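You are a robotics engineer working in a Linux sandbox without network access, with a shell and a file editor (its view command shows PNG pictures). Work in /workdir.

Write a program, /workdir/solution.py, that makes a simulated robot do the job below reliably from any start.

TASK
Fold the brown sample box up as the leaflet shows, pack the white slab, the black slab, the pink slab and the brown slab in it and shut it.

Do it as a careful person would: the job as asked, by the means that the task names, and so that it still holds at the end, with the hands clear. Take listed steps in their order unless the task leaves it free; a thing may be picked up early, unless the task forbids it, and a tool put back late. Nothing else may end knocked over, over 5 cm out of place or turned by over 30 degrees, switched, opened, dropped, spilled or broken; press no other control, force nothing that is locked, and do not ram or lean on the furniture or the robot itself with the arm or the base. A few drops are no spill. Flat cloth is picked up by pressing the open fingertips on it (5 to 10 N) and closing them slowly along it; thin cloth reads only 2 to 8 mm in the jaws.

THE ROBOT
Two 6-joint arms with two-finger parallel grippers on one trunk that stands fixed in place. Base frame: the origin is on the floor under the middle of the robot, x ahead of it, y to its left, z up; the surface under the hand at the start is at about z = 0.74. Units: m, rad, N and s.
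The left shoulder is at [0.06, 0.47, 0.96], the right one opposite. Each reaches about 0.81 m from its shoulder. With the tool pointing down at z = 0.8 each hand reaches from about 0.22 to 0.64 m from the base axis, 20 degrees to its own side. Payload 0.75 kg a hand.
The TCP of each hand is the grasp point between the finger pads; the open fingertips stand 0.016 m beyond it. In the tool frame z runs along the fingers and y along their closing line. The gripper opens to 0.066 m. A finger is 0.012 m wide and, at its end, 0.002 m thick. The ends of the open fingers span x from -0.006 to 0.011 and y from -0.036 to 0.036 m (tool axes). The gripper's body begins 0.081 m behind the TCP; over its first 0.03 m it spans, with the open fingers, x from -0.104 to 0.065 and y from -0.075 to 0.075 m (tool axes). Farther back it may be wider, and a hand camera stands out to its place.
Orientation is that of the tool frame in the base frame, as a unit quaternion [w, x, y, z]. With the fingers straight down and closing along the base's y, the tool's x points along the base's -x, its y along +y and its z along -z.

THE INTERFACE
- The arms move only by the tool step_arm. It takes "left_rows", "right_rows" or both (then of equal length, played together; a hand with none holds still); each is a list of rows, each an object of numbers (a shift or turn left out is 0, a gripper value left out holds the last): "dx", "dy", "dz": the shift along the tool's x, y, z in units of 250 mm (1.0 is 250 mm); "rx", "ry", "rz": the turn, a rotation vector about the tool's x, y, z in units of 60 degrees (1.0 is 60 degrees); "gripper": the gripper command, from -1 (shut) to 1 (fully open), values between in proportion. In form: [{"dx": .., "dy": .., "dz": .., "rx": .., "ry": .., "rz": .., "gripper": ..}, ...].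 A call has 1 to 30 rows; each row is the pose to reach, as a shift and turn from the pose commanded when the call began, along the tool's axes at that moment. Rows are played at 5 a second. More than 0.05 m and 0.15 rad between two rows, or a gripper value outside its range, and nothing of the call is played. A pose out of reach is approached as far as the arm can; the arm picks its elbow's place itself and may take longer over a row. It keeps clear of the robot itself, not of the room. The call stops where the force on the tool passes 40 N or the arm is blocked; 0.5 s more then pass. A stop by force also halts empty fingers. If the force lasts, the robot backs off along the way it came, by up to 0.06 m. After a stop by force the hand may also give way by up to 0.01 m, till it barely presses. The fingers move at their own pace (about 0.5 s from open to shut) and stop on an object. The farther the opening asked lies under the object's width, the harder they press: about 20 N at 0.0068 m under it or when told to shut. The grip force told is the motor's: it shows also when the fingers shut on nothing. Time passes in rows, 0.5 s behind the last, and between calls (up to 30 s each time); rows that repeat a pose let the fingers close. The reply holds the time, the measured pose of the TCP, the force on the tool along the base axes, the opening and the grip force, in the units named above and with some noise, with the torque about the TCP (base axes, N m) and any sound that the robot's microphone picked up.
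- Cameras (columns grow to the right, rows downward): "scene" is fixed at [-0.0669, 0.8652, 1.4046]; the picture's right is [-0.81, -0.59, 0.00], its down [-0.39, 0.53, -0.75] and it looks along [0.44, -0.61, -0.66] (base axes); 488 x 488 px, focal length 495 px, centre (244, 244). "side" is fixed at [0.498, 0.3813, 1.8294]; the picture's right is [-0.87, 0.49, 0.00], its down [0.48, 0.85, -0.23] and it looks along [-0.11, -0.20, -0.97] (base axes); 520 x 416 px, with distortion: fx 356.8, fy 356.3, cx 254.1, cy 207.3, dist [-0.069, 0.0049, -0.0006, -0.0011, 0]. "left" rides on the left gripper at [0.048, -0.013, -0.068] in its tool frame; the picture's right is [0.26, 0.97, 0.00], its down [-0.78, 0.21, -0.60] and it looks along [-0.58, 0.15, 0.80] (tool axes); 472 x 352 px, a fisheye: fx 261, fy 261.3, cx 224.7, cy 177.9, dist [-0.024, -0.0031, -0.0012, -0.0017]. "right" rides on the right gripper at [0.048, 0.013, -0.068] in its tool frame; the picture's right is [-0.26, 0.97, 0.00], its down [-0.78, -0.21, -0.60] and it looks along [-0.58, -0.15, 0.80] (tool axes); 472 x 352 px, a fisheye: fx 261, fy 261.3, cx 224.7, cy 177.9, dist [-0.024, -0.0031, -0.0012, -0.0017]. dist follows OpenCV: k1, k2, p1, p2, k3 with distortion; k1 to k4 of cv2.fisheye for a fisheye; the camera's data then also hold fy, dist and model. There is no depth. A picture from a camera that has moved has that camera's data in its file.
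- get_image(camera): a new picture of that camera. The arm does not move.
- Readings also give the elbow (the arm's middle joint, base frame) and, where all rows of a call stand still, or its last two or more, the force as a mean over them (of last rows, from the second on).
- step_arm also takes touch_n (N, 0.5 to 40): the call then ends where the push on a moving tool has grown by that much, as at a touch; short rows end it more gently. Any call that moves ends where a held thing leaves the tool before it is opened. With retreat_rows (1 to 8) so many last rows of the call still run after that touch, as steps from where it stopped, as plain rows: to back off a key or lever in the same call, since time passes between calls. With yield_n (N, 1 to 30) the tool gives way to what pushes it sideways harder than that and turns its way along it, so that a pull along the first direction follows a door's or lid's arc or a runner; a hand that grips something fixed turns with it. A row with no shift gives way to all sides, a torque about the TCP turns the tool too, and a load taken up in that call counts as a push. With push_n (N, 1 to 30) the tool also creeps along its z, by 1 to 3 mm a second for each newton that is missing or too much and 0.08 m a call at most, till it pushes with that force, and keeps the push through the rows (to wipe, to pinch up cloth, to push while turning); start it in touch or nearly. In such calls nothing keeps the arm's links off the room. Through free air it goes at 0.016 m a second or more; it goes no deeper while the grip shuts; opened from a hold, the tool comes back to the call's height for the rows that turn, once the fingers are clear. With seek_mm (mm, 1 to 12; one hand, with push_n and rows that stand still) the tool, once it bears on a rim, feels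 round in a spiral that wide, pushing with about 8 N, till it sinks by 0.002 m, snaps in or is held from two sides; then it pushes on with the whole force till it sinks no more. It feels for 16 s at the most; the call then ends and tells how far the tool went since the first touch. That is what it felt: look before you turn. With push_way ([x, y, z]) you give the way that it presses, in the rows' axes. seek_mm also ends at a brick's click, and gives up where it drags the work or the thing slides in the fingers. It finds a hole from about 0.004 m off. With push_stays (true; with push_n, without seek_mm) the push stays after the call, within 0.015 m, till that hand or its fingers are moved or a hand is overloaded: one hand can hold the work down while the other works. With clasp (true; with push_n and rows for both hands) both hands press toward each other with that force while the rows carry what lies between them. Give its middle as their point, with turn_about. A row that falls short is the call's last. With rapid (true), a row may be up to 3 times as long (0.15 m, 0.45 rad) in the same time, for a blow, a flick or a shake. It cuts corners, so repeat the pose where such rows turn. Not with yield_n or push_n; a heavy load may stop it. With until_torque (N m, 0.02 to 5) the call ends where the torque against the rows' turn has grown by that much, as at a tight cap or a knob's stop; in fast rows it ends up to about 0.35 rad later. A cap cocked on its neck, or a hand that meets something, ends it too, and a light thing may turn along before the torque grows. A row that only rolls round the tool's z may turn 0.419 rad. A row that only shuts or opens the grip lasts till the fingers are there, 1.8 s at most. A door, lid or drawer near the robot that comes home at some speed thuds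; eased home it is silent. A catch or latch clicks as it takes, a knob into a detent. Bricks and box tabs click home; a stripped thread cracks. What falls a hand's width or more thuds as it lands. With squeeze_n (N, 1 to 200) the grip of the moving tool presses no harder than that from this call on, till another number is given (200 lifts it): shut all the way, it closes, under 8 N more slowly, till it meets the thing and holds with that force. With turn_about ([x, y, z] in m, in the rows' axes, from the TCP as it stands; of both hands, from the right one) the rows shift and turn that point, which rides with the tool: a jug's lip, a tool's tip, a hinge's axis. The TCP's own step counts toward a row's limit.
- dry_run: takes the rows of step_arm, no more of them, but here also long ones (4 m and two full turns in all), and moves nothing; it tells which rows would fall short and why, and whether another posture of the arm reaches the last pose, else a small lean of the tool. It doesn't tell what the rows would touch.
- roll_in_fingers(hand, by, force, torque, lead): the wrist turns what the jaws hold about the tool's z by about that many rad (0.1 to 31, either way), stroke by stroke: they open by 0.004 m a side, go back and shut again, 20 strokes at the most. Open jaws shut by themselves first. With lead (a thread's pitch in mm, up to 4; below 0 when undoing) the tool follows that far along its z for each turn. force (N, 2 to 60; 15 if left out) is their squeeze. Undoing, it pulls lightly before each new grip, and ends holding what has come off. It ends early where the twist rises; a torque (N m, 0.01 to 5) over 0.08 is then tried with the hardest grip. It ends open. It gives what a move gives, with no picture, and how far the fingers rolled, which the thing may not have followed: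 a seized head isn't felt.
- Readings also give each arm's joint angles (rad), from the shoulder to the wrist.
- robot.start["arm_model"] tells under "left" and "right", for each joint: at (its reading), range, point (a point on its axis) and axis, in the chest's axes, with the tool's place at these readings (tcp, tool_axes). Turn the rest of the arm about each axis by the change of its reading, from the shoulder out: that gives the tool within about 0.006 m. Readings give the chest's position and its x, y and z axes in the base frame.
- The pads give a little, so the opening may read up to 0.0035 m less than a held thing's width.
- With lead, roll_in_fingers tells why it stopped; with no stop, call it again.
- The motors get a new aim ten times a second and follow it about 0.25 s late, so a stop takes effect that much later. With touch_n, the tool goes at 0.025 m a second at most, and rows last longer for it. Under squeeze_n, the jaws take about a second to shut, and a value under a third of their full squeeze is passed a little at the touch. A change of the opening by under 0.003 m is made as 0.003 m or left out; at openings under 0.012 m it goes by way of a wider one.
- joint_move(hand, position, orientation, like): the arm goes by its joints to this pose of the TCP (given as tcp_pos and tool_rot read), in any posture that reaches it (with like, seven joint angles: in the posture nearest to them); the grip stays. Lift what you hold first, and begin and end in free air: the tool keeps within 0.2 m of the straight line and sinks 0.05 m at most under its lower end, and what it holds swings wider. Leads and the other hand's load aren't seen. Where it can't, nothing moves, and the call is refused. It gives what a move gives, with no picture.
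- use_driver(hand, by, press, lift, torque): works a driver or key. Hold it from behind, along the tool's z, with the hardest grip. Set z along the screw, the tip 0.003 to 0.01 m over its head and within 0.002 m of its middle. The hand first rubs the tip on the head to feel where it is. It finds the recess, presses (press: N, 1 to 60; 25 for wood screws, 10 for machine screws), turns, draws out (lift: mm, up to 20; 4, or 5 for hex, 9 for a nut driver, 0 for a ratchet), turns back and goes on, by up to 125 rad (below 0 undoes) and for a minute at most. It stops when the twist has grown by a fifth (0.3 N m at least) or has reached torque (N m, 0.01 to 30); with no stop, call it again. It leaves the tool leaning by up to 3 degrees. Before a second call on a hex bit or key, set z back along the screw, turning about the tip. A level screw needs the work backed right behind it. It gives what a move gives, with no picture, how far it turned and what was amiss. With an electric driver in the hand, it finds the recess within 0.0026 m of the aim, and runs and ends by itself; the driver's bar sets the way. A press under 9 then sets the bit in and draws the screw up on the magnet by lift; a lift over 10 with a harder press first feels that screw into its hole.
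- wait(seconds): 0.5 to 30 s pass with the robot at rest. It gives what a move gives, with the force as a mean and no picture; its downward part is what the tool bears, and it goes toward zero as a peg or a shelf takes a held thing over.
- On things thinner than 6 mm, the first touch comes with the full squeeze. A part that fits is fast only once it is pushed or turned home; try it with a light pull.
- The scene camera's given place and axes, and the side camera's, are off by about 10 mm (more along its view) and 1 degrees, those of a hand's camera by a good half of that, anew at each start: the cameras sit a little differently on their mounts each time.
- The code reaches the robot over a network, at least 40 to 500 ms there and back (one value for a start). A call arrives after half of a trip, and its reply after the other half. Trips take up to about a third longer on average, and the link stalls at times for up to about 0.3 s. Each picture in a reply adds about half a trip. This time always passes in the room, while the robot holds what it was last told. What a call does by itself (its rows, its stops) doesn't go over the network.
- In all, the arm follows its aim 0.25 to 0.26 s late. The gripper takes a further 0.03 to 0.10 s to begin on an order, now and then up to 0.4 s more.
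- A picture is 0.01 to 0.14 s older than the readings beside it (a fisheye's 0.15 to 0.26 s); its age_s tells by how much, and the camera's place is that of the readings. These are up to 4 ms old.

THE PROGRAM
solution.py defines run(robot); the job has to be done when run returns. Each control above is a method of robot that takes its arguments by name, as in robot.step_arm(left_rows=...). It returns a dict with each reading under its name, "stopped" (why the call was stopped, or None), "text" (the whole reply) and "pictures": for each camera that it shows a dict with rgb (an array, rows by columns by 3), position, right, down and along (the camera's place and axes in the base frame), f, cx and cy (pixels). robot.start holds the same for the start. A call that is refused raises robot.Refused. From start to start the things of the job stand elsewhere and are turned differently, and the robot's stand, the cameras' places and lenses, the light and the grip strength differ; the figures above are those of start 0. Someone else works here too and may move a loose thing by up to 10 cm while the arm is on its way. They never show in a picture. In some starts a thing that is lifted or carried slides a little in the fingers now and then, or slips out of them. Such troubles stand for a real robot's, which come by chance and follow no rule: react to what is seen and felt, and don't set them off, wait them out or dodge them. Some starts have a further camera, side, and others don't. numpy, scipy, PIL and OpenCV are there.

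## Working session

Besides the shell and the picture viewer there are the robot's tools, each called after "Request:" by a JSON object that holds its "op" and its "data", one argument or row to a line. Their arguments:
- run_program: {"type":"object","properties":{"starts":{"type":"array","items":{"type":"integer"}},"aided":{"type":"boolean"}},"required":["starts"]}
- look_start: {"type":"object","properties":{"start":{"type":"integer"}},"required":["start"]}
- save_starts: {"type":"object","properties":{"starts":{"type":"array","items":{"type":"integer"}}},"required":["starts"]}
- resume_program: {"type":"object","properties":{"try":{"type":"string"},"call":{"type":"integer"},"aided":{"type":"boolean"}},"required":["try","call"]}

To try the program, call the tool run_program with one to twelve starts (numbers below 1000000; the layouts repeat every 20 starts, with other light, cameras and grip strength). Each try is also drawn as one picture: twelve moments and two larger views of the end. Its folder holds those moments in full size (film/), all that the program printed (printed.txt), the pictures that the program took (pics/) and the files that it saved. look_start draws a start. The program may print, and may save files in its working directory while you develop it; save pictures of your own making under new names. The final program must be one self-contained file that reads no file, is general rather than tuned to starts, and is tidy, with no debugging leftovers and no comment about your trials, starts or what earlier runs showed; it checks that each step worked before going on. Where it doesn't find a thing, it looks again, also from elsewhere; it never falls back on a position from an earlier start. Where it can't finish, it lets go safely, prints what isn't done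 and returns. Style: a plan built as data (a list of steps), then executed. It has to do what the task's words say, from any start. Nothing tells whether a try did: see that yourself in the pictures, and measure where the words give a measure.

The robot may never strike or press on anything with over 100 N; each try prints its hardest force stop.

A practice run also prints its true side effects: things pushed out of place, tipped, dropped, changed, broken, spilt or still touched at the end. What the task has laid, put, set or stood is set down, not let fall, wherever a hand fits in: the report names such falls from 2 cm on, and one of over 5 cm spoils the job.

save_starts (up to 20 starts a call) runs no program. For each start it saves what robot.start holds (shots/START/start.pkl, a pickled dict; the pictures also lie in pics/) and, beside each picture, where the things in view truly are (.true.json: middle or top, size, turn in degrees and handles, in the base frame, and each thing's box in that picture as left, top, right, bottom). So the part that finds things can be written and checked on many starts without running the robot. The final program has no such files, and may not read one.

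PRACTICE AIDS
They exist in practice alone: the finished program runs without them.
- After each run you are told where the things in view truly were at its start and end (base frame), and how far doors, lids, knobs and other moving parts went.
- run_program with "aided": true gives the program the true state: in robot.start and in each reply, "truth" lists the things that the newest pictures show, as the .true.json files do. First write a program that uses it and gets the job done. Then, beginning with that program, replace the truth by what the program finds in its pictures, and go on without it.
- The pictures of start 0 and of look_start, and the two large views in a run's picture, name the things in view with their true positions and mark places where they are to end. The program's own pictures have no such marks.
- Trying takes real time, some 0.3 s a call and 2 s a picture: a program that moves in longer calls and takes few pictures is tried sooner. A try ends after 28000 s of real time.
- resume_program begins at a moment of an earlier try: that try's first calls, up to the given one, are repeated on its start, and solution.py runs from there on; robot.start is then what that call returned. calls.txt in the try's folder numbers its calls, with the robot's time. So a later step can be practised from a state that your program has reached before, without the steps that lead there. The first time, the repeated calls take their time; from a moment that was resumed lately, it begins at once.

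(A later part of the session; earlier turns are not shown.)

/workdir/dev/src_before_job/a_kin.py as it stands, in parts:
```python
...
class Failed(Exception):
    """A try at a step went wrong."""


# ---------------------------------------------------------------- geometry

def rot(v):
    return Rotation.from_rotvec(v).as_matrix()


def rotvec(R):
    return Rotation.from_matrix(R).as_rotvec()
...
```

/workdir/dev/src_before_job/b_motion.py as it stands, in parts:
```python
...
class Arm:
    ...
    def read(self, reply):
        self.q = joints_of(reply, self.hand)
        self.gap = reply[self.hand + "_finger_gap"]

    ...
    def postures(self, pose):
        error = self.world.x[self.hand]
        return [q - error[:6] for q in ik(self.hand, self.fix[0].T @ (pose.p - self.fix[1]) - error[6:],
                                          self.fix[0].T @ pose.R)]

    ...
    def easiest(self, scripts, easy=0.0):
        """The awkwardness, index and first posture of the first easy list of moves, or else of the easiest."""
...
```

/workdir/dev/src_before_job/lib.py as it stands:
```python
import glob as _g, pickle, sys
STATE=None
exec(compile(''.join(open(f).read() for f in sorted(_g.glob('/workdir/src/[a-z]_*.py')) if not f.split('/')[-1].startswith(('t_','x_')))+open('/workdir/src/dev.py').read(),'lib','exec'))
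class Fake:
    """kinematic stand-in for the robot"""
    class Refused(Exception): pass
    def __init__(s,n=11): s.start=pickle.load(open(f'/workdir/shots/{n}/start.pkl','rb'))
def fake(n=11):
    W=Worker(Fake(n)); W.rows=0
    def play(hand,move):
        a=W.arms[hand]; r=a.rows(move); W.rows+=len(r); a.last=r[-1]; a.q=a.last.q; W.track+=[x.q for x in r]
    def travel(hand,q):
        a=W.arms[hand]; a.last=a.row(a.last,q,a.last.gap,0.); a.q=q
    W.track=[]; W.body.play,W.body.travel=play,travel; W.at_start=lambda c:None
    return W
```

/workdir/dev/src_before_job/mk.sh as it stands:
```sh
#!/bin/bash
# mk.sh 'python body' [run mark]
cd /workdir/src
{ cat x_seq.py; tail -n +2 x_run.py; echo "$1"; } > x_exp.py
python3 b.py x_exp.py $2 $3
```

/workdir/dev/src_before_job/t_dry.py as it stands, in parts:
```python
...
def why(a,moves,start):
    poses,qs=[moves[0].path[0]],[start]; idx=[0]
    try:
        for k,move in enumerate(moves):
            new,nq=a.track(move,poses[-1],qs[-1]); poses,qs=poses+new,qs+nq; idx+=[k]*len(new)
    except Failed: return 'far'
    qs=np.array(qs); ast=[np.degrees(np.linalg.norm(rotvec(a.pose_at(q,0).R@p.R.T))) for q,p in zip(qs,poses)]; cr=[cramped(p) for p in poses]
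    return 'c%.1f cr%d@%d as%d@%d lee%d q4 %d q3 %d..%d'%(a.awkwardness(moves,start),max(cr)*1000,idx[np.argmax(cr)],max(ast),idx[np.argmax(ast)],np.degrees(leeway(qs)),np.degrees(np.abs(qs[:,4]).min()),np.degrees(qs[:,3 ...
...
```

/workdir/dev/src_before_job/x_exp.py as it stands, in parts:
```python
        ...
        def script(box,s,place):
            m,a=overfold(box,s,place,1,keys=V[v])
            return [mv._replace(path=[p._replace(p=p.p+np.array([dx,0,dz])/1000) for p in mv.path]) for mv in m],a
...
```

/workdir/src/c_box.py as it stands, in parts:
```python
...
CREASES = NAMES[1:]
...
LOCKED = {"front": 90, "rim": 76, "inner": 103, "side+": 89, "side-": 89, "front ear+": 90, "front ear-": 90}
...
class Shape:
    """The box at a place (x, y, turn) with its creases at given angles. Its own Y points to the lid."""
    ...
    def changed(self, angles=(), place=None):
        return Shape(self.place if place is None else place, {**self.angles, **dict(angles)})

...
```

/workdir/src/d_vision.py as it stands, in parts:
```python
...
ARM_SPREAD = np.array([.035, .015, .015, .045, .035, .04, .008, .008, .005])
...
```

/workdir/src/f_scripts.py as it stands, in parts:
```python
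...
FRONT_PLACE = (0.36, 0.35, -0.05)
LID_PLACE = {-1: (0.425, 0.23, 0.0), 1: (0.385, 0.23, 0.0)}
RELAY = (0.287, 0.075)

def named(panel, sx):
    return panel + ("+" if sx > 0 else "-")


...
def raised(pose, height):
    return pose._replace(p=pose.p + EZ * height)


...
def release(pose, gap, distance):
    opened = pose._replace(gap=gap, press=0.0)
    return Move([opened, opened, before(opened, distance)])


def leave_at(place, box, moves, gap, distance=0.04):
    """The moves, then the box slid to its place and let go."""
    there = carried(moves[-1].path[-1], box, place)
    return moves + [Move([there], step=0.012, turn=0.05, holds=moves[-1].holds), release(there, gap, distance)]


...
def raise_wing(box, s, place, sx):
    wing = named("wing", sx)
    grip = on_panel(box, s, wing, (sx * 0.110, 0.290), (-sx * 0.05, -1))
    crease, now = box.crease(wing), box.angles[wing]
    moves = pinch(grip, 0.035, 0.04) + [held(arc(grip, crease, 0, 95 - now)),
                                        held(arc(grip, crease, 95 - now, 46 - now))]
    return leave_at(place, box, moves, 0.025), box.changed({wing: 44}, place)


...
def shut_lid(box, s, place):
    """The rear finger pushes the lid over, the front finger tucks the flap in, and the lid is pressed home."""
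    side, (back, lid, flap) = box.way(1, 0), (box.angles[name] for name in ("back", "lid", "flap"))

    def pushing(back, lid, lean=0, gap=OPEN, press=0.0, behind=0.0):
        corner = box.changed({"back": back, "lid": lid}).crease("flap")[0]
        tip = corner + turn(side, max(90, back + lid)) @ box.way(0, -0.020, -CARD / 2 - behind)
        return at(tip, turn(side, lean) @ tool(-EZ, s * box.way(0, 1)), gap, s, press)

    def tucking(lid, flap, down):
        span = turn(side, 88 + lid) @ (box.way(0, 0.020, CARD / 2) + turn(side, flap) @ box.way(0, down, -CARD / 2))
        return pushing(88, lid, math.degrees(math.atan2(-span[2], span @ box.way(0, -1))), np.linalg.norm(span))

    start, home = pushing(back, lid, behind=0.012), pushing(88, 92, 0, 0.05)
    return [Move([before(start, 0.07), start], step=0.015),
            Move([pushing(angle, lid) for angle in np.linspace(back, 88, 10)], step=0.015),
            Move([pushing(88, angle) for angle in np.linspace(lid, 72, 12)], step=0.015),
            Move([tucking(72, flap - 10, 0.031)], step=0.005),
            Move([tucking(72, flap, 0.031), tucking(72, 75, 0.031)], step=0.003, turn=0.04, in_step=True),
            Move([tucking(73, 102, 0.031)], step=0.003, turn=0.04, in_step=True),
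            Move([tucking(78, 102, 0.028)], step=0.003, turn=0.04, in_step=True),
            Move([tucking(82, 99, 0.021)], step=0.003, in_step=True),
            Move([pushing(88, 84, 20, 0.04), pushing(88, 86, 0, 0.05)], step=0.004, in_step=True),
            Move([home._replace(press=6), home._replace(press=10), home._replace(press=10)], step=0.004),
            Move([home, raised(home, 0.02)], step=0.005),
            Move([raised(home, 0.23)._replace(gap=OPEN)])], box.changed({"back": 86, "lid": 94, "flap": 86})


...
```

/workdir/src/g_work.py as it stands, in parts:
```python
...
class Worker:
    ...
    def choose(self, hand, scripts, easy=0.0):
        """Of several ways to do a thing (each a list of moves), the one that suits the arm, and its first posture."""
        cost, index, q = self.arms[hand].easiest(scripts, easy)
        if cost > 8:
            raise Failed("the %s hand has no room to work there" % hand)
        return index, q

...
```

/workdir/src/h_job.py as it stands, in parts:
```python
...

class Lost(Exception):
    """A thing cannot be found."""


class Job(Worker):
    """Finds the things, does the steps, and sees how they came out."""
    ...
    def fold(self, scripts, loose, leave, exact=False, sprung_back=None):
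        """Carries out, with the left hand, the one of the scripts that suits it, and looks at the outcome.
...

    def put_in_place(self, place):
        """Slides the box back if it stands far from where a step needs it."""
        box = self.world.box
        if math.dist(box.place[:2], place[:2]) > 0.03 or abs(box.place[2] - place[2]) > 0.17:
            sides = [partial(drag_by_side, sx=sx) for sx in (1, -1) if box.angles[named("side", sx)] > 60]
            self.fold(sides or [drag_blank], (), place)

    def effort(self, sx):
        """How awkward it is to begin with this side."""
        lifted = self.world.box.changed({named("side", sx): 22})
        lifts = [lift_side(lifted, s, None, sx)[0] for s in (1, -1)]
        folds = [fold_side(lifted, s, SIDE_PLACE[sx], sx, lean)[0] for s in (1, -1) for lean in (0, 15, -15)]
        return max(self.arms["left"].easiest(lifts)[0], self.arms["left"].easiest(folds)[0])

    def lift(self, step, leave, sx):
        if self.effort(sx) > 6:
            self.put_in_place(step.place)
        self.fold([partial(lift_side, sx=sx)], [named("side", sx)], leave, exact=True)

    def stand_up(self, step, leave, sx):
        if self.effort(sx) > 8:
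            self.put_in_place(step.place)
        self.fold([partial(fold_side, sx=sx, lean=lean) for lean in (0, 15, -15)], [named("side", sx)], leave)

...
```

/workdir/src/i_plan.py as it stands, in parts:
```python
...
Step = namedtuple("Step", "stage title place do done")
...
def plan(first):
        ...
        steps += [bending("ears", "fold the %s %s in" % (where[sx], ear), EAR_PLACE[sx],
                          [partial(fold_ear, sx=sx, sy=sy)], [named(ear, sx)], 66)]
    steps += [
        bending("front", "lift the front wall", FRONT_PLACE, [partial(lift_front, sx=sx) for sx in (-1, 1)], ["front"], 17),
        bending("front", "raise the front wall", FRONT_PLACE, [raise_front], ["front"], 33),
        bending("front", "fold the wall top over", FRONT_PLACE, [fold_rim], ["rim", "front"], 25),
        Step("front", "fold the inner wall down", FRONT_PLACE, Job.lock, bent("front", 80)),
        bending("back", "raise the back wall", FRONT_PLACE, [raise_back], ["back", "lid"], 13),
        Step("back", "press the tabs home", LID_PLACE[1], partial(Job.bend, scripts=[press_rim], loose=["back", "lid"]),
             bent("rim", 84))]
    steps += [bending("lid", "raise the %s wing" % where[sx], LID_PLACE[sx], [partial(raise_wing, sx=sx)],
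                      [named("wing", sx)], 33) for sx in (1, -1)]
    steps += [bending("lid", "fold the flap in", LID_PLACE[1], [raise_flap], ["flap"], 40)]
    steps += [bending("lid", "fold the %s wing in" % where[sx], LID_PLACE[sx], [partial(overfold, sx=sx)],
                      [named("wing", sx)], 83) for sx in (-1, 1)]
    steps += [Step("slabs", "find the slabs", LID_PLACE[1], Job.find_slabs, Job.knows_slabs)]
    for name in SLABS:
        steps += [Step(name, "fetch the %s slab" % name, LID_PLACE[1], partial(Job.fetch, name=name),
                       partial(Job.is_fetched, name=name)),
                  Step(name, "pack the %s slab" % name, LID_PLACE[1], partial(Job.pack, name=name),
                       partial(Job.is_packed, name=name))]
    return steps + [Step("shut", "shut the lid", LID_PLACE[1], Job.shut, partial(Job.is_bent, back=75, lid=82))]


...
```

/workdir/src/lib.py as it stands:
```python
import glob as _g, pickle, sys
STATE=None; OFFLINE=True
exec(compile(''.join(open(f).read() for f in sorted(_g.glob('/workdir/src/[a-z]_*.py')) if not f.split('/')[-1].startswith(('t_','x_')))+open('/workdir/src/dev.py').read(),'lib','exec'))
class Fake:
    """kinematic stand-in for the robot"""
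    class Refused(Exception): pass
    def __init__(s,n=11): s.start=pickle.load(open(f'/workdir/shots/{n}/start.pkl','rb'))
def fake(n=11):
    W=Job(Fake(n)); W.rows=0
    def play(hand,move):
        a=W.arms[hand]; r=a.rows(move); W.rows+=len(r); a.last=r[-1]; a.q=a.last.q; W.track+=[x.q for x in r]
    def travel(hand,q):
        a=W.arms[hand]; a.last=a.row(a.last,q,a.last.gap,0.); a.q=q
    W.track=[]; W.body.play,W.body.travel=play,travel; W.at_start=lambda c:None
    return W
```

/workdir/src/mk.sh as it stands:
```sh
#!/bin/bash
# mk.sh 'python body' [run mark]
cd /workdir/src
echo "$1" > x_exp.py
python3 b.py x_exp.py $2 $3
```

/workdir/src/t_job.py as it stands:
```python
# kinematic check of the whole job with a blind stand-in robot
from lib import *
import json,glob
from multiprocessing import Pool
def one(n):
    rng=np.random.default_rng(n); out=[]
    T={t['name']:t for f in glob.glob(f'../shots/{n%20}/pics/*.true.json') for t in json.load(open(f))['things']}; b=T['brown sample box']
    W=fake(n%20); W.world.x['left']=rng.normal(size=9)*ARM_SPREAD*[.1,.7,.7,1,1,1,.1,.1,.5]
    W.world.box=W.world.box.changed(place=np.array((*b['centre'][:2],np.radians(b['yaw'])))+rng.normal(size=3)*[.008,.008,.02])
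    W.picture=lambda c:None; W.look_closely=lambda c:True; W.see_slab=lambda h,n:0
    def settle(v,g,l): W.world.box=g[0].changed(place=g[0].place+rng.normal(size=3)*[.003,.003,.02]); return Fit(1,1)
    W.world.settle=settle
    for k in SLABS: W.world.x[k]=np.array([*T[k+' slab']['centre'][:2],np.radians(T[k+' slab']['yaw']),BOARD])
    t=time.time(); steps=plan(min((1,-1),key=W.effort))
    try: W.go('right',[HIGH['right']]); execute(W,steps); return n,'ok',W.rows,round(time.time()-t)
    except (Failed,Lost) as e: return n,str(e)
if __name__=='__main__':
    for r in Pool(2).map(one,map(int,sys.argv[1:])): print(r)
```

```bash
cd /workdir/src; cat t_dry.py; cat > t_shut.py <<'EOF'
from lib import *
from t_dry import why
W=fake(11); a=W.arms['left']
A=dict(LOCKED,**{'back':21,'lid':4,'flap':50,'wing+':91,'wing-':91,'back ear+':83,'back ear-':83})
for place in [(x,y,0) for x in (.36,.385,.41,.435) for y in (.21,.23,.25)]:
    out=[]
    for n in range(12):
        rng=np.random.default_rng(n); W.world.x['left']=rng.normal(size=9)*ARM_SPREAD*[.1,.7,.7,1,1,1,.1,.1,.5]
        box=Shape(np.array(place)+rng.normal(size=3)*[.004,.004,.03],A); ms=[shut_lid(box,s,None)[0] for s in (1,-1)]
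        c,i,q=a.easiest(ms); out.append((c,why(a,ms[i],q) if i is not None else 'inf'))
    out.sort(); print(place,' '.join('%.1f'%c for c,_ in out),out[-1][1])
EOF
python3 t_shut.py
```

```text
from lib import *
exec(open('x_seq.py').read())
def why(a,moves,start):
    poses,qs=[moves[0].path[0]],[start]; idx=[0]
    try:
        for k,move in enumerate(moves):
            new,nq=a.track(move,poses[-1],qs[-1]); poses,qs=poses+new,qs+nq; idx+=[k]*len(new)
    except Failed: return 'far'
    qs=np.array(qs); ast=[np.degrees(np.linalg.norm(rotvec(a.pose_at(q,0).R@p.R.T))) for q,p in zip(qs,poses)]; cr=[cramped(p) for p in poses]
    return 'c%.1f cr%d@%d as%d@%d lee%d q4 %d q3 %d..%d'%(a.awkwardness(moves,start),max(cr)*1000,idx[np.argmax(cr)],max(ast),idx[np.argmax(ast)],np.degrees(leeway(qs)),np.degrees(np.abs(qs[:,4]).min()),np.degrees(qs[:,3].min()),np.degrees(qs[:,3].max()))
if __name__=='__main__':
  SEQ=sequence(1); W=fake(); W.world.x['box']=np.array([.375,.269,.02])
  for k,(name,_,scripts,_) in enumerate(SEQ):
    place=SEQ[min(k+1,len(SEQ)-1)][1] or SEQ[k][1]
    a=W.arms['left']
    ms=[partial(sc,s=s,place=place)(W.world.box)[0] for sc in scripts for s in (1,-1)]
    cs=sorted([(a.awkwardness(m,q),i,why(a,m,q)) for i,m in enumerate(ms) for q in a.postures(m[0].path[0])])
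    print(name,[c[1:] for c in cs[:2]])
    try: W.fold(scripts,place,name.startswith('lift'))
    except Failed as e: print('   ',e); W.world.box=scripts[0](W.world.box,1,place)[1]; continue
(0.36, 0.21, 0) 0.6 0.7 0.8 0.8 0.8 0.9 0.9 0.9 1.0 1.1 1.1 1.1 c1.1 cr0@0 as0@8 lee6 q4 46 q3 -1..22
(0.36, 0.23, 0) 0.2 0.3 0.4 0.4 0.4 0.5 0.5 0.5 0.6 0.7 0.7 0.7 c0.7 cr0@0 as0@11 lee11 q4 46 q3 1..27
(0.36, 0.25, 0) 0.2 0.2 0.2 0.2 0.2 0.2 0.2 0.2 0.3 0.3 0.4 0.4 c0.4 cr0@0 as0@4 lee15 q4 46 q3 1..28
(0.385, 0.21, 0) 0.9 1.1 1.2 1.2 1.2 1.3 1.3 1.4 1.4 1.5 inf inf inf
(0.385, 0.23, 0) 0.5 0.6 0.7 0.7 0.8 0.8 0.8 0.8 0.9 1.0 1.0 1.1 c1.1 cr0@0 as0@1 lee7 q4 48 q3 1..29
(0.385, 0.25, 0) 0.2 0.3 0.4 0.4 0.4 0.4 0.4 0.5 0.5 0.6 0.6 0.7 c0.7 cr0@0 as0@4 lee11 q4 48 q3 1..29
(0.41, 0.21, 0) 1.4 inf inf inf inf inf inf inf inf inf inf inf inf
(0.41, 0.23, 0) 0.8 1.0 1.1 1.2 1.2 1.2 1.2 1.3 1.4 1.4 inf inf inf
(0.41, 0.25, 0) 0.5 0.6 0.7 0.7 0.7 0.8 0.8 0.8 0.9 0.9 1.0 1.1 c1.1 cr0@0 as0@5 lee7 q4 50 q3 1..31
(0.435, 0.21, 0) inf inf inf inf inf inf inf inf inf inf inf inf inf
(0.435, 0.23, 0) 1.3 inf inf inf inf inf inf inf inf inf inf inf inf
(0.435, 0.25, 0) 0.8 1.0 1.1 1.2 1.2 1.2 1.2 1.3 1.4 1.4 inf inf inf
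```

```bash
cd /workdir/src; python3 - <<'EOF'
s=open('f_scripts.py').read()
s=s.replace("RELAY = (0.287, 0.075)","PACK_PLACE = (0.375, 0.25, 0.0)\nRELAY = (0.287, 0.075)").replace("raised(home, 0.23)","raised(home, 0.21)")
open('f_scripts.py','w').write(s)
s=open('i_plan.py').read()
a=s.index('    steps += [Step("slabs"')
s=s[:a]+s[a:].replace("LID_PLACE[1]","PACK_PLACE")
open('i_plan.py','w').write(s)
EOF
time python3 t_job.py $(seq 0 19); ./mk.sh ''
```

```text
Trouble at 'raise the near wing': the left hand has no room to work there
Trouble at 'raise the near wing': the left hand has no room to work there
Trouble at 'raise the near wing': the left hand has no room to work there
Trouble at 'raise the near wing': the left hand has no room to work there
Trouble at 'raise the near wing': the left hand has no room to work there
Trouble at 'raise the near wing': the left hand has no room to work there
Trouble at 'raise the near wing': the left hand has no room to work there
Trouble at 'raise the near wing': the left hand has no room to work there
Trouble at 'raise the near wing': the left hand has no room to work there
Trouble at 'raise the near wing': the left hand has no room to work there
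Trouble at 'raise the near wing': the left hand has no room to work there
Trouble at 'raise the near wing': the left hand has no room to work there
Trouble at 'raise the near wing': the left hand has no room to work there
Trouble at 'raise the near wing': the left hand has no room to work there
Trouble at 'raise the near wing': the left hand has no room to work there
Trouble at 'raise the near wing': the left hand has no room to work there
Trouble at 'raise the near wing': the left hand has no room to work there
Trouble at 'raise the near wing': the left hand has no room to work there
Trouble at 'raise the near wing': the left hand has no room to work there
Trouble at 'raise the near wing': the left hand has no room to work there
Trouble at 'raise the near wing': the left hand has no room to work there
Trouble at 'raise the near wing': the left hand has no room to work there
Trouble at 'raise the near wing': the left hand has no room to work there
Trouble at 'raise the near wing': the left hand has no room to work there
Trouble at 'raise the near wing': the left hand has no room to work there
Trouble at 'raise the near wing': the left hand has no room to work there
Trouble at 'raise the near wing': the left hand has no room to work there
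Trouble at 'raise the near wing': the left hand has no room to work there
Trouble at 'raise the near wing': the left hand has no room to work there
Trouble at 'raise the near wing': the left hand has no room to work there
Trouble at 'raise the near wing': the left hand has no room to work there
Trouble at 'raise the near wing': the left hand has no room to work there
Trouble at 'raise the near wing': the left hand has no room to work there
Trouble at 'raise the near wing': the left hand has no room to work there
Trouble at 'raise the near wing': the left hand has no room to work there
Trouble at 'raise the near wing': the left hand has no room to work there
Trouble at 'raise the near wing': the left hand has no room to work there
Trouble at 'raise the near wing': the left hand has no room to work there
Trouble at 'raise the near wing': the left hand has no room to work there
Trouble at 'raise the near wing': the left hand has no room to work there
Trouble at 'raise the near wing': the left hand has no room to work there
Trouble at 'raise the near wing': the left hand has no room to work there
(0, 'ok', 2142, 6)
(1, 'could not raise the near wing')
(2, 'could not raise the near wing')
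(3, 'could not raise the near wing')
(4, 'ok', 2174, 5)
(5, 'could not raise the near wing')
(6, 'ok', 2082, 6)
(7, 'ok', 2072, 6)
(8, 'ok', 2154, 6)
(9, 'could not raise the near wing')
(10, 'ok', 2084, 7)
(11, 'ok', 2058, 6)
(12, 'ok', 2134, 6)
(13, 'could not raise the near wing')
(14, 'ok', 2149, 6)
(15, 'ok', 2060, 5)
(16, 'ok', 2165, 6)
(17, 'ok', 2152, 5)
(18, 'ok', 2144, 6)
(19, 'could not raise the near wing')
real	0m57.152s
user	1m43.486s
sys	0m0.151s
```

```bash
cd /workdir/src; sed -i '/^exec(open/d' t_dry.py; python3 - <<'EOF'
s=open('t_dry.py').read(); open('t_dry.py','w').write(s[:s.index("if __name__")])
EOF
cat > t_place.py <<'EOF'
from lib import *
from t_dry import why
W=fake(11); a=W.arms['left']
def scan(script,A,places,leave=None,N=10):
  for place in places:
    out=[]
    for n in range(N):
        rng=np.random.default_rng(n); W.world.x['left']=rng.normal(size=9)*ARM_SPREAD*[.1,.7,.7,1,1,1,.1,.1,.5]
        box=Shape(np.array(place)+rng.normal(size=3)*[.004,.004,.03],{**dict.fromkeys(CREASES,0),**A}); ms=[script(box,s,leave or place)[0] for s in (1,-1)]
        c,i,q=a.easiest(ms); out.append((c,why(a,ms[i],q) if i is not None else ' / '.join(why(a,m,q) for m in ms for q in a.postures(m[0].path[0]))))
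    out.sort(); print(place,' '.join('%.1f'%c for c,_ in out),out[-1][1][:200])
if __name__=='__main__':
  for B in (23,):
    for leave in (LID_PLACE[1],None):
      scan(partial(raise_wing,sx=-1),dict(LOCKED,back=B),[(.425,.23,0),(.425,.21,0),(.44,.23,0),(.425,.23,-.1),(.425,.23,.1)],leave)
EOF
python3 t_place.py
```

```text
(0.425, 0.23, 0) 0.3 0.3 0.3 0.3 0.8 1.1 5.2 8.3 12.5 14.6 c14.6 cr0@0 as0@2 lee35 q4 78 q3 -38..-30
(0.425, 0.21, 0) 0.3 0.3 0.3 0.3 0.6 0.9 5.3 8.3 12.6 14.7 c14.7 cr0@0 as0@2 lee36 q4 78 q3 -40..-30
(0.44, 0.23, 0) 0.3 0.3 0.3 0.3 0.7 0.8 0.9 1.1 8.7 12.5 c12.5 cr0@0 as0@3 lee37 q4 78 q3 -49..-38
(0.425, 0.23, -0.1) 0.3 0.3 0.3 0.3 1.1 1.1 1.2 1.3 1.6 1.6 c1.6 cr0@0 as0@2 lee6 q4 84 q3 136..142
(0.425, 0.23, 0.1) 0.3 8.2 9.2 14.6 20.7 28.0 29.1 30.2 30.4 50.3 c50.3 cr0@0 as0@3 lee38 q4 73 q3 -50..-38
(0.425, 0.23, 0) 0.3 0.3 0.3 0.3 0.3 0.3 0.3 0.3 0.3 0.3 c0.3 cr0@0 as0@3 lee38 q4 78 q3 -48..-42
(0.425, 0.21, 0) 0.3 0.3 0.3 0.3 0.3 0.3 0.3 0.3 0.3 0.3 c0.3 cr0@0 as0@2 lee39 q4 76 q3 -51..-44
(0.44, 0.23, 0) 0.3 0.3 0.3 0.3 0.3 0.3 0.3 0.3 0.3 0.3 c0.3 cr0@0 as0@3 lee37 q4 78 q3 -49..-44
(0.425, 0.23, -0.1) 0.2 0.3 0.3 0.3 0.3 0.3 0.3 0.3 0.3 0.3 c0.3 cr0@0 as0@2 lee33 q4 82 q3 -46..-41
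(0.425, 0.23, 0.1) 0.3 2.5 6.4 14.6 20.7 28.0 29.1 30.2 30.4 50.3 c50.3 cr0@0 as0@3 lee38 q4 73 q3 -50..-43
```

```bash
cd /workdir/src; cat > t_p2.py <<'EOF'
from t_place import *
A=dict(LOCKED,back=22,lid=2,**{'wing+':44,'wing-':44})
print('flap'); scan(raise_flap,A,[(.385,.23,0),(.41,.23,0),(.425,.23,0),(.425,.23,-.05),(.425,.22,-.05),(.425,.23,.05)])
print('wing-'); scan(partial(overfold,sx=-1),A,[(.425,.23,0),(.425,.23,-.05),(.425,.23,.05)],LID_PLACE[1])
print('wing+'); scan(partial(overfold,sx=1),A,[(.385,.23,0),(.385,.23,-.05),(.385,.23,.05),(.405,.23,0)],PACK_PLACE)
print('lw+'); scan(partial(raise_wing,sx=1),dict(LOCKED,back=23),[(.385,.23,0),(.385,.23,.06),(.385,.23,-.06),(.425,.23,-.04)],(.425,.23,-.04))
EOF
python3 t_p2.py
```

```text
flap
(0.385, 0.23, 0) 0.2 0.2 0.2 0.2 0.2 0.2 0.2 0.2 0.2 0.2 c0.2 cr0@0 as0@3 lee46 q4 48 q3 -24..47
(0.41, 0.23, 0) 0.2 0.2 0.2 0.2 0.2 0.2 0.2 0.2 0.2 0.2 c0.2 cr0@0 as0@2 lee43 q4 50 q3 -24..47
(0.425, 0.23, 0) 0.2 0.2 0.2 0.2 0.2 0.2 0.2 0.2 0.2 0.2 c0.2 cr0@0 as0@1 lee41 q4 51 q3 -25..47
(0.425, 0.23, -0.05) 0.2 0.2 0.2 0.2 0.2 0.2 0.2 0.2 0.2 0.2 c0.2 cr0@0 as0@1 lee38 q4 51 q3 -24..47
(0.425, 0.22, -0.05) 0.2 0.2 0.2 0.2 0.2 0.2 0.2 0.2 0.2 0.2 c0.2 cr0@0 as0@1 lee39 q4 52 q3 -24..47
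(0.425, 0.23, 0.05) 0.2 0.2 0.2 0.2 0.2 0.2 0.2 0.2 0.2 0.2 c0.2 cr0@0 as0@1 lee44 q4 50 q3 -25..46
wing-
(0.425, 0.23, 0) 0.3 0.3 0.3 0.3 0.3 0.3 0.3 0.4 0.5 0.5 c0.5 cr0@0 as0@3 lee14 q4 34 q3 1..44
(0.425, 0.23, -0.05) 0.3 0.3 0.3 0.3 0.3 0.4 0.4 0.6 0.7 0.7 c0.7 cr0@0 as0@10 lee12 q4 34 q3 1..45
(0.425, 0.23, 0.05) 0.3 0.3 0.3 0.3 0.3 0.3 0.3 0.3 0.3 0.4 c0.4 cr0@0 as0@2 lee16 q4 33 q3 0..42
wing+
(0.385, 0.23, 0) 0.9 1.0 1.0 1.0 1.0 1.0 1.0 1.1 1.2 1.3 c1.3 cr0@0 as1@6 lee26 q4 1 q3 -7..26
(0.385, 0.23, -0.05) 1.0 1.0 1.0 1.1 1.2 1.2 1.3 1.3 1.4 1.5 c1.5 cr0@0 as2@6 lee26 q4 0 q3 -1..27
(0.385, 0.23, 0.05) 0.9 1.0 1.2 1.2 1.2 1.2 1.2 1.3 1.5 2.3 c2.3 cr0@0 as5@6 lee24 q4 0 q3 -39..26
(0.405, 0.23, 0) 1.0 1.0 1.0 1.0 1.0 1.2 1.3 1.3 1.6 1.7 c1.7 cr5@1 as0@6 lee23 q4 1 q3 1..29
lw+
(0.385, 0.23, 0) 3.1 3.2 3.2 3.2 3.2 3.2 3.3 3.3 3.4 3.4 c3.4 cr23@4 as0@0 lee10 q4 92 q3 -52..-50
(0.385, 0.23, 0.06) 3.1 3.2 3.2 3.2 3.2 3.2 3.3 3.3 3.4 3.4 c3.4 cr23@4 as0@3 lee10 q4 89 q3 -52..-50
(0.385, 0.23, -0.06) 3.2 3.2 3.2 3.2 3.2 3.3 3.4 3.4 3.7 3.7 c3.7 cr23@4 as0@3 lee6 q4 93 q3 -54..-52
(0.425, 0.23, -0.04) 3.3 3.4 4.1 4.2 4.3 5.2 5.8 6.6 inf inf cinf cr55@2 as0@2 lee-2 q4 95 q3 -57..-53 / cinf cr55@2 as0@3 lee-9 q4 99 q3 122..126 / cinf cr94@2 as0@2 lee-4 q4 95 q3 -58..-54 / cinf cr94@2 as0@3 lee-10 q4 99 q3 121..125
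```

```bash
cd /workdir/src; cat > t_p2.py <<'EOF'
from t_place import *
P=[(.395,.23,0),(.405,.23,0),(.405,.23,-.03),(.405,.21,0),(.405,.21,-.03),(.415,.23,0)]
print('lw+'); scan(partial(raise_wing,sx=1),dict(LOCKED,back=23),P)
print('lw-'); scan(partial(raise_wing,sx=-1),dict(LOCKED,back=23),P)
print('lw- leave .425'); scan(partial(raise_wing,sx=-1),dict(LOCKED,back=23),[(.425,.23,-.02),(.435,.23,0),(.425,.23,-.04)],None,16)
EOF
python3 t_p2.py
```

```text
lw+
(0.395, 0.23, 0) 0.4 0.4 0.5 0.5 0.5 0.7 0.8 1.2 1.8 2.1 c2.1 cr10@2 as0@3 lee9 q4 90 q3 -54..-51
(0.405, 0.23, 0) 0.4 0.5 0.6 0.6 0.6 1.0 1.6 2.4 2.9 3.3 c3.3 cr20@2 as0@2 lee7 q4 91 q3 -54..-52
(0.405, 0.23, -0.03) 0.6 0.7 1.3 1.4 1.5 2.3 3.0 3.7 4.3 4.7 c4.7 cr31@2 as0@3 lee4 q4 93 q3 -54..-52
(0.405, 0.21, 0) 0.4 0.4 0.5 0.5 0.5 0.8 1.5 2.2 2.8 3.1 c3.1 cr20@2 as0@2 lee9 q4 89 q3 -55..-53
(0.405, 0.21, -0.03) 0.4 0.5 1.1 1.2 1.3 2.1 2.8 3.5 4.1 4.5 c4.5 cr31@2 as0@2 lee7 q4 90 q3 -55..-53
(0.415, 0.23, 0) 0.5 0.6 1.1 1.2 1.3 2.2 2.8 3.5 4.1 4.5 c4.5 cr30@2 as0@2 lee5 q4 92 q3 -55..-52
lw-
(0.395, 0.23, 0) 0.3 0.3 0.3 0.3 6.5 11.6 15.4 16.6 17.1 34.6 c34.6 cr0@0 as0@3 lee39 q4 76 q3 -45..-39
(0.405, 0.23, 0) 0.3 0.3 0.3 0.3 0.3 0.3 0.3 0.3 0.3 17.2 c17.2 cr0@0 as0@2 lee39 q4 77 q3 -46..-40
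(0.405, 0.23, -0.03) 0.3 0.3 0.3 0.3 0.3 0.3 0.3 0.3 0.3 0.3 c0.3 cr0@0 as0@3 lee37 q4 78 q3 -46..-40
(0.405, 0.21, 0) 0.3 0.3 0.3 0.3 0.3 0.3 0.3 0.3 0.3 17.7 c17.7 cr0@0 as0@4 lee40 q4 75 q3 -49..-42
(0.405, 0.21, -0.03) 0.3 0.3 0.3 0.3 0.3 0.3 0.3 0.3 0.3 0.3 c0.3 cr0@0 as0@5 lee39 q4 76 q3 -48..-42
(0.415, 0.23, 0) 0.3 0.3 0.3 0.3 0.3 0.3 0.3 0.3 0.3 0.3 c0.3 cr0@0 as0@2 lee38 q4 77 q3 -47..-41
lw- leave .425
(0.425, 0.23, -0.02) 0.2 0.3 0.3 0.3 0.3 0.3 0.3 0.3 0.3 0.3 0.3 0.3 0.3 0.3 0.3 0.3 c0.3 cr0@0 as0@5 lee37 q4 78 q3 -47..-42
(0.435, 0.23, 0) 0.3 0.3 0.3 0.3 0.3 0.3 0.3 0.3 0.3 0.3 0.3 0.3 0.3 0.3 0.3 0.3 c0.3 cr0@0 as0@3 lee37 q4 78 q3 -49..-43
(0.425, 0.23, -0.04) 0.2 0.3 0.3 0.3 0.3 0.3 0.3 0.3 0.3 0.3 0.3 0.3 0.3 0.3 0.3 0.3 c0.3 cr0@0 as0@2 lee36 q4 79 q3 -47..-42
```

```bash
cd /workdir/src; python3 - <<'EOF'
s=open('f_scripts.py').read()
s=s.replace('''    return leave_at(place, box, moves, 0.025), box.changed({wing: 44}, place)''','''    return moves + [release(moves[-1].path[-1], 0.025, 0.04)], box.changed({wing: 44})''')
s=s.replace("-1: (0.425, 0.23, 0.0), 1: (0.385, 0.23, 0.0)","-1: (0.425, 0.23, -0.02), 1: (0.385, 0.23, 0.0)")
open('f_scripts.py','w').write(s)
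s=open('i_plan.py').read()
s=s.replace('"fold the flap in", LID_PLACE[1]','"fold the flap in", LID_PLACE[-1]')
open('i_plan.py','w').write(s)
s=open('h_job.py').read()
a=s.index("    def put_in_place("); b=s.index("    def effort(")
s=s[:a]+'''    def slide(self, place):
        sides = [partial(drag_by_side, sx=sx) for sx in (1, -1) if self.world.box.angles[named("side", sx)] > 60]
        self.fold(sides or [drag_blank], (), place)

    def put_in_place(self, place):
        """Slides the box to where a step needs it, if it stands far from there."""
        off = self.world.x["box"] - place
        if math.hypot(*off[:2]) > 0.022 or abs(off[2]) > 0.12:
            self.slide(place)

'''+s[b:]
s=s.replace('''        self.put_in_place(step.place)
        self.fold(scripts, loose, leave, sprung_back=sprung_back)
''','''        self.put_in_place(step.place)
        try:
            self.fold(scripts, loose, leave, sprung_back=sprung_back)
        except NoRoom:
            self.slide(step.place)
            raise
''')
open('h_job.py','w').write(s)
s=open('g_work.py').read()
s=s.replace('raise Failed("the %s hand has no room to work there" % hand)','raise NoRoom("the %s hand has no room to work there" % hand)')
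open('g_work.py','w').write(s)
s=open('a_kin.py').read()
s=s.replace('''    """A try at a step went wrong."""
''','''    """A try at a step went wrong."""


class NoRoom(Failed):
    """The arm cannot do a thing where the thing stands."""


class Lost(Exception):
    """A thing cannot be found."""
''')
open('a_kin.py','w').write(s)
s=open('h_job.py').read()
s=s.replace('''class Lost(Exception):
    """A thing cannot be found."""


''','')
open('h_job.py','w').write(s)
EOF
time python3 t_job.py $(seq 0 19) | uniq -c; ./mk.sh ''
```

```text
      1 (0, 'ok', 2167, 6)
      1 (1, 'ok', 2167, 6)
      1 (2, 'ok', 2108, 6)
      1 (3, 'ok', 2128, 6)
      1 (4, 'ok', 2195, 6)
      1 (5, 'ok', 2088, 6)
      1 (6, 'ok', 2135, 6)
      1 (7, 'ok', 2095, 5)
      1 (8, 'ok', 2180, 5)
      1 (9, 'ok', 2245, 6)
      1 (10, 'ok', 2098, 6)
      1 (11, 'ok', 2078, 5)
      1 (12, 'ok', 2157, 6)
      1 (13, 'ok', 2140, 6)
      1 (14, 'ok', 2217, 6)
      1 (15, 'ok', 2083, 5)
      1 (16, 'ok', 2190, 6)
      1 (17, 'ok', 2207, 5)
      1 (18, 'ok', 2162, 6)
      1 (19, 'ok', 2207, 6)
real	1m3.811s
user	1m55.019s
sys	0m0.103s
```

Request:
{"op": "run_program", "data": {
  "starts": [11,4],
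  "aided": true
}}

```text
start 11: the program ran to its end; ended at 1265 s after 598 calls; force stops 4, the hardest at 40 N; side effects: none; picture: runs/048_start11/film.png
truly, at the start (base frame, m): brown sample box middle [0.375, 0.269, 0.741], turned 1.0 degrees; white slab middle [0.456, -0.212, 0.759], turned 10.0 degrees; brown sample box inside top [0.375, 0.271, 0.743], turned 1.0 degrees; black slab middle [0.545, -0.199, 0.759], turned 5.0 degrees; pink slab middle [0.441, -0.108, 0.759], turned 7.0 degrees; brown slab middle [0.53, -0.095, 0.759], turned 12.0 degrees; sample job board middle [0.493, -0.154, 0.744], turned 8.0 degrees; brown sample box inner wall middle [0.379, 0.09, 0.741], turned to 0.0 degrees (shut 90.0, open 0.0); brown sample box front wall middle [0.378, 0.147, 0.741], turned to -0.0 degrees (shut 90.0, open 0.0); brown sample box left side middle [0.257, 0.266, 0.741], turned to 0.0 degrees (shut 90.0, open 0.0); brown sample box wall top middle [0.378, 0.118, 0.741], turned to -0.0 degrees (shut 90.0, open 0.0); brown sample box left front ear middle [0.261, 0.144, 0.741], turned to -0.0 degrees (shut 90.0, open 0.0); brown sample box right side middle [0.492, 0.272, 0.741], turned to 0.0 degrees (shut 90.0, open 0.0); brown sample box right front ear middle [0.495, 0.15, 0.741], turned to -0.0 degrees (shut 90.0, open 0.0); brown sample box back wall middle [0.371, 0.391, 0.741], turned to -0.0 degrees (shut 90.0, open 0.0); brown sample box left back ear middle [0.255, 0.388, 0.741], turned to 0.0 degrees (shut 90.0, open 0.0)
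truly, at the end (base frame, m): brown sample box middle [0.369, 0.361, 0.742], turned -2.0 degrees; white slab middle [0.456, -0.212, 0.759], turned 10.0 degrees; brown sample box inside top [0.369, 0.363, 0.743], turned -2.0 degrees; black slab middle [0.545, -0.199, 0.759], turned 5.0 degrees; pink slab middle [0.441, -0.108, 0.759], turned 7.0 degrees; brown slab middle [0.53, -0.095, 0.759], turned 12.0 degrees; brown sample box inner wall middle [0.364, 0.251, 0.814], turned to 27.6 degrees (shut 90.0, open 0.0); brown sample box right front ear middle [0.436, 0.263, 0.775], turned to 85.1 degrees (shut 90.0, open 0.0); brown sample box wall top middle [0.364, 0.239, 0.789], turned to 31.2 degrees (shut 90.0, open 0.0); brown sample box front wall middle [0.364, 0.252, 0.764], turned to 59.5 degrees (shut 90.0, open 0.0); brown sample box right side middle [0.468, 0.357, 0.766], turned to 72.5 degrees (shut 90.0, open 0.0); brown sample box left front ear middle [0.295, 0.269, 0.774], turned to 85.5 degrees (shut 90.0, open 0.0); brown sample box left side middle [0.27, 0.365, 0.766], turned to 73.8 degrees (shut 90.0, open 0.0); brown sample box right back ear middle [0.445, 0.456, 0.774], turned to 81.6 degrees (shut 90.0, open 0.0); brown sample box left back ear middle [0.302, 0.461, 0.774], turned to 83.4 degrees (shut 90.0, open 0.0); brown sample box back wall middle [0.374, 0.484, 0.742], turned to -0.0 degrees (shut 90.0, open 0.0)
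truly, parts that move: brown sample box inner wall turns from 90 (shut) to 0 (open) degrees: 0 at the start, -4 to 113 on the way, 27.6 at the end; brown sample box front wall turns from 90 (shut) to 0 (open) degrees: -0 at the start, -0.1 to 108.7 on the way, 59.5 at the end; brown sample box left side turns from 90 (shut) to 0 (open) degrees: 0 at the start, 0 to 139.1 on the way, 73.8 at the end; brown sample box wall top turns from 90 (shut) to 0 (open) degrees: -0 at the start, -0 to 96.5 on the way, 31.2 at the end; brown sample box left front ear turns from 90 (shut) to 0 (open) degrees: -0 at the start, -3.2 to 161.7 on the way, 85.5 at the end; brown sample box right side turns from 90 (shut) to 0 (open) degrees: 0 at the start, 0 to 138.9 on the way, 72.5 at the end; brown sample box right front ear turns from 90 (shut) to 0 (open) degrees: -0 at the start, -3.7 to 160.1 on the way, 85.1 at the end; brown sample box back wall turns from 90 (shut) to 0 (open) degrees: -0 at the start, -2.7 to 1.2 on the way, -0 at the end
Trouble at 'stand the far side up': @66 the left hand's jaws stand at 7.0 mm
Trouble at 'lift the near side': @115 ow 9 (left hand): the held thing left the tool; the commanded pose is now the measured one
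Trouble at 'stand the near side up': @160 the left hand's jaws stand at 7.6 mm
Trouble at 'fold the inner wall down': @426 at 40 N (the readings are from after the stop); the commanded pose is now the measured one
Trouble at 'fold the inner wall down': @456 at 40 N (the readings are from after the stop); the commanded pose is now the measured one
Trouble at 'fold the inner wall down': @486 at 40 N (the readings are from after the stop); the commanded pose is now the measured one
Trouble at 'fold the inner wall down': @547 at 40 N (the readings are from after the stop); the commanded pose is now the measured one
STOPPED could not fold the inner wall down
598 calls 1361 s

start 4: the program ran to its end; ended at 1151 s after 697 calls; force stops 6, the hardest at 40 N; side effects: none; picture: runs/048_start4/film.png
truly, at the start (base frame, m): brown sample box middle [0.288, 0.194, 0.741], turned -6.0 degrees; white slab middle [0.42, -0.112, 0.759], turned 173.0 degrees; brown sample box inside top [0.288, 0.196, 0.743], turned -6.0 degrees; black slab middle [0.331, -0.098, 0.759], turned 168.0 degrees; pink slab middle [0.404, -0.216, 0.759], turned 170.0 degrees; brown slab middle [0.315, -0.202, 0.759], turned 175.0 degrees; sample job board middle [0.368, -0.157, 0.744], turned 171.0 degrees; brown sample box front wall middle [0.276, 0.073, 0.741], turned to -0.0 degrees (shut 90.0, open 0.0); brown sample box right front ear middle [0.393, 0.061, 0.741], turned to -0.0 degrees (shut 90.0, open 0.0); brown sample box right side middle [0.405, 0.183, 0.741], turned to 0.0 degrees (shut 90.0, open 0.0); brown sample box wall top middle [0.273, 0.044, 0.741], turned to -0.0 degrees (shut 90.0, open 0.0); brown sample box inner wall middle [0.27,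 0.016, 0.741], turned to 0.0 degrees (shut 90.0, open 0.0); brown sample box left front ear middle [0.16, 0.084, 0.741], turned to -0.0 degrees (shut 90.0, open 0.0); brown sample box left side middle [0.172, 0.206, 0.741], turned to -0.0 degrees (shut 90.0, open 0.0); brown sample box back wall middle [0.3, 0.316, 0.741], turned to -0.0 degrees (shut 90.0, open 0.0); brown sample box right back ear middle [0.417, 0.304, 0.741], turned to 0.0 degrees (shut 90.0, open 0.0)
truly, at the end (base frame, m): brown sample box middle [0.367, 0.416, 0.742], turned -3.0 degrees; white slab middle [0.42, -0.112, 0.759], turned 173.0 degrees; brown sample box inside top [0.367, 0.418, 0.743], turned -3.0 degrees; black slab middle [0.331, -0.098, 0.759], turned 168.0 degrees; pink slab middle [0.404, -0.216, 0.759], turned 170.0 degrees; brown slab middle [0.315, -0.202, 0.759], turned 175.0 degrees; brown sample box inner wall middle [0.359, 0.292, 0.809], turned to 1.5 degrees (shut 90.0, open 0.0); brown sample box right front ear middle [0.432, 0.315, 0.775], turned to 82.1 degrees (shut 90.0, open 0.0); brown sample box wall top middle [0.359, 0.286, 0.782], turned to 56.2 degrees (shut 90.0, open 0.0); brown sample box front wall middle [0.36, 0.302, 0.76], turned to 46.3 degrees (shut 90.0, open 0.0); brown sample box right side middle [0.466, 0.41, 0.766], turned to 72.4 degrees (shut 90.0, open 0.0); brown sample box left front ear middle [0.29, 0.324, 0.774], turned to 82.6 degrees (shut 90.0, open 0.0); brown sample box right back ear middle [0.445, 0.509, 0.774], turned to 81.1 degrees (shut 90.0, open 0.0); brown sample box left side middle [0.268, 0.422, 0.766], turned to 73.8 degrees (shut 90.0, open 0.0); brown sample box left back ear middle [0.301, 0.518, 0.774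], turned to 82.3 degrees (shut 90.0, open 0.0); brown sample box back wall middle [0.374, 0.538, 0.741], turned to -0.0 degrees (shut 90.0, open 0.0)
truly, parts that move: brown sample box front wall turns from 90 (shut) to 0 (open) degrees: -0 at the start, -0.1 to 93.6 on the way, 46.3 at the end; brown sample box right front ear turns from 90 (shut) to 0 (open) degrees: -0 at the start, -3.6 to 157.9 on the way, 82.1 at the end; brown sample box right side turns from 90 (shut) to 0 (open) degrees: 0 at the start, -0.1 to 138.7 on the way, 72.4 at the end; brown sample box wall top turns from 90 (shut) to 0 (open) degrees: -0 at the start, -0 to 96.4 on the way, 56.2 at the end; brown sample box inner wall turns from 90 (shut) to 0 (open) degrees: 0 at the start, 0 to 12.3 on the way, 1.5 at the end; brown sample box left front ear turns from 90 (shut) to 0 (open) degrees: -0 at the start, -2.6 to 160.6 on the way, 82.6 at the end; brown sample box left side turns from 90 (shut) to 0 (open) degrees: -0 at the start, -0 to 138.5 on the way, 73.8 at the end; brown sample box back wall turns from 90 (shut) to 0 (open) degrees: -0 at the start, -11.3 to 1 on the way, -0 at the end
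Trouble at 'lift the far side': @47 w 15 (left hand): the held thing left the tool; the commanded pose is now the measured one
Trouble at 'lift the far side': @73 w 15 (left hand): the held thing left the tool; the commanded pose is now the measured one
Trouble at 'stand the far side up': @119 the left hand's jaws stand at 10.4 mm
Trouble at 'stand the far side up': @142 the left hand's jaws stand at 7.4 mm
Trouble at 'lift the near side': @191 w 10 (left hand): the held thing left the tool; the commanded pose is now the measured one
Trouble at 'stand the near side up': @236 the left hand's jaws stand at 7.0 mm
Trouble at 'fold the inner wall down': @486 at 40 N (the readings are from after the stop); the commanded pose is now the measured one
Trouble at 'fold the inner wall down': @536 at 40 N (the readings are from after the stop); the commanded pose is now the measured one
Trouble at 'fold the inner wall down': @586 at 40 N (the readings are from after the stop); the commanded pose is now the measured one
Trouble at 'fold the inner wall down': @616 at 40 N (the readings are from after the stop); the commanded pose is now the measured one
Trouble at 'fold the inner wall down': @666 at 40 N (the readings are from after the stop); the commanded pose is now the measured one
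Trouble at 'fold the inner wall down': @696 at 40 N (the readings are from after the stop); the commanded pose is now the measured one
STOPPED could not fold the inner wall down
697 calls 1305 s
```

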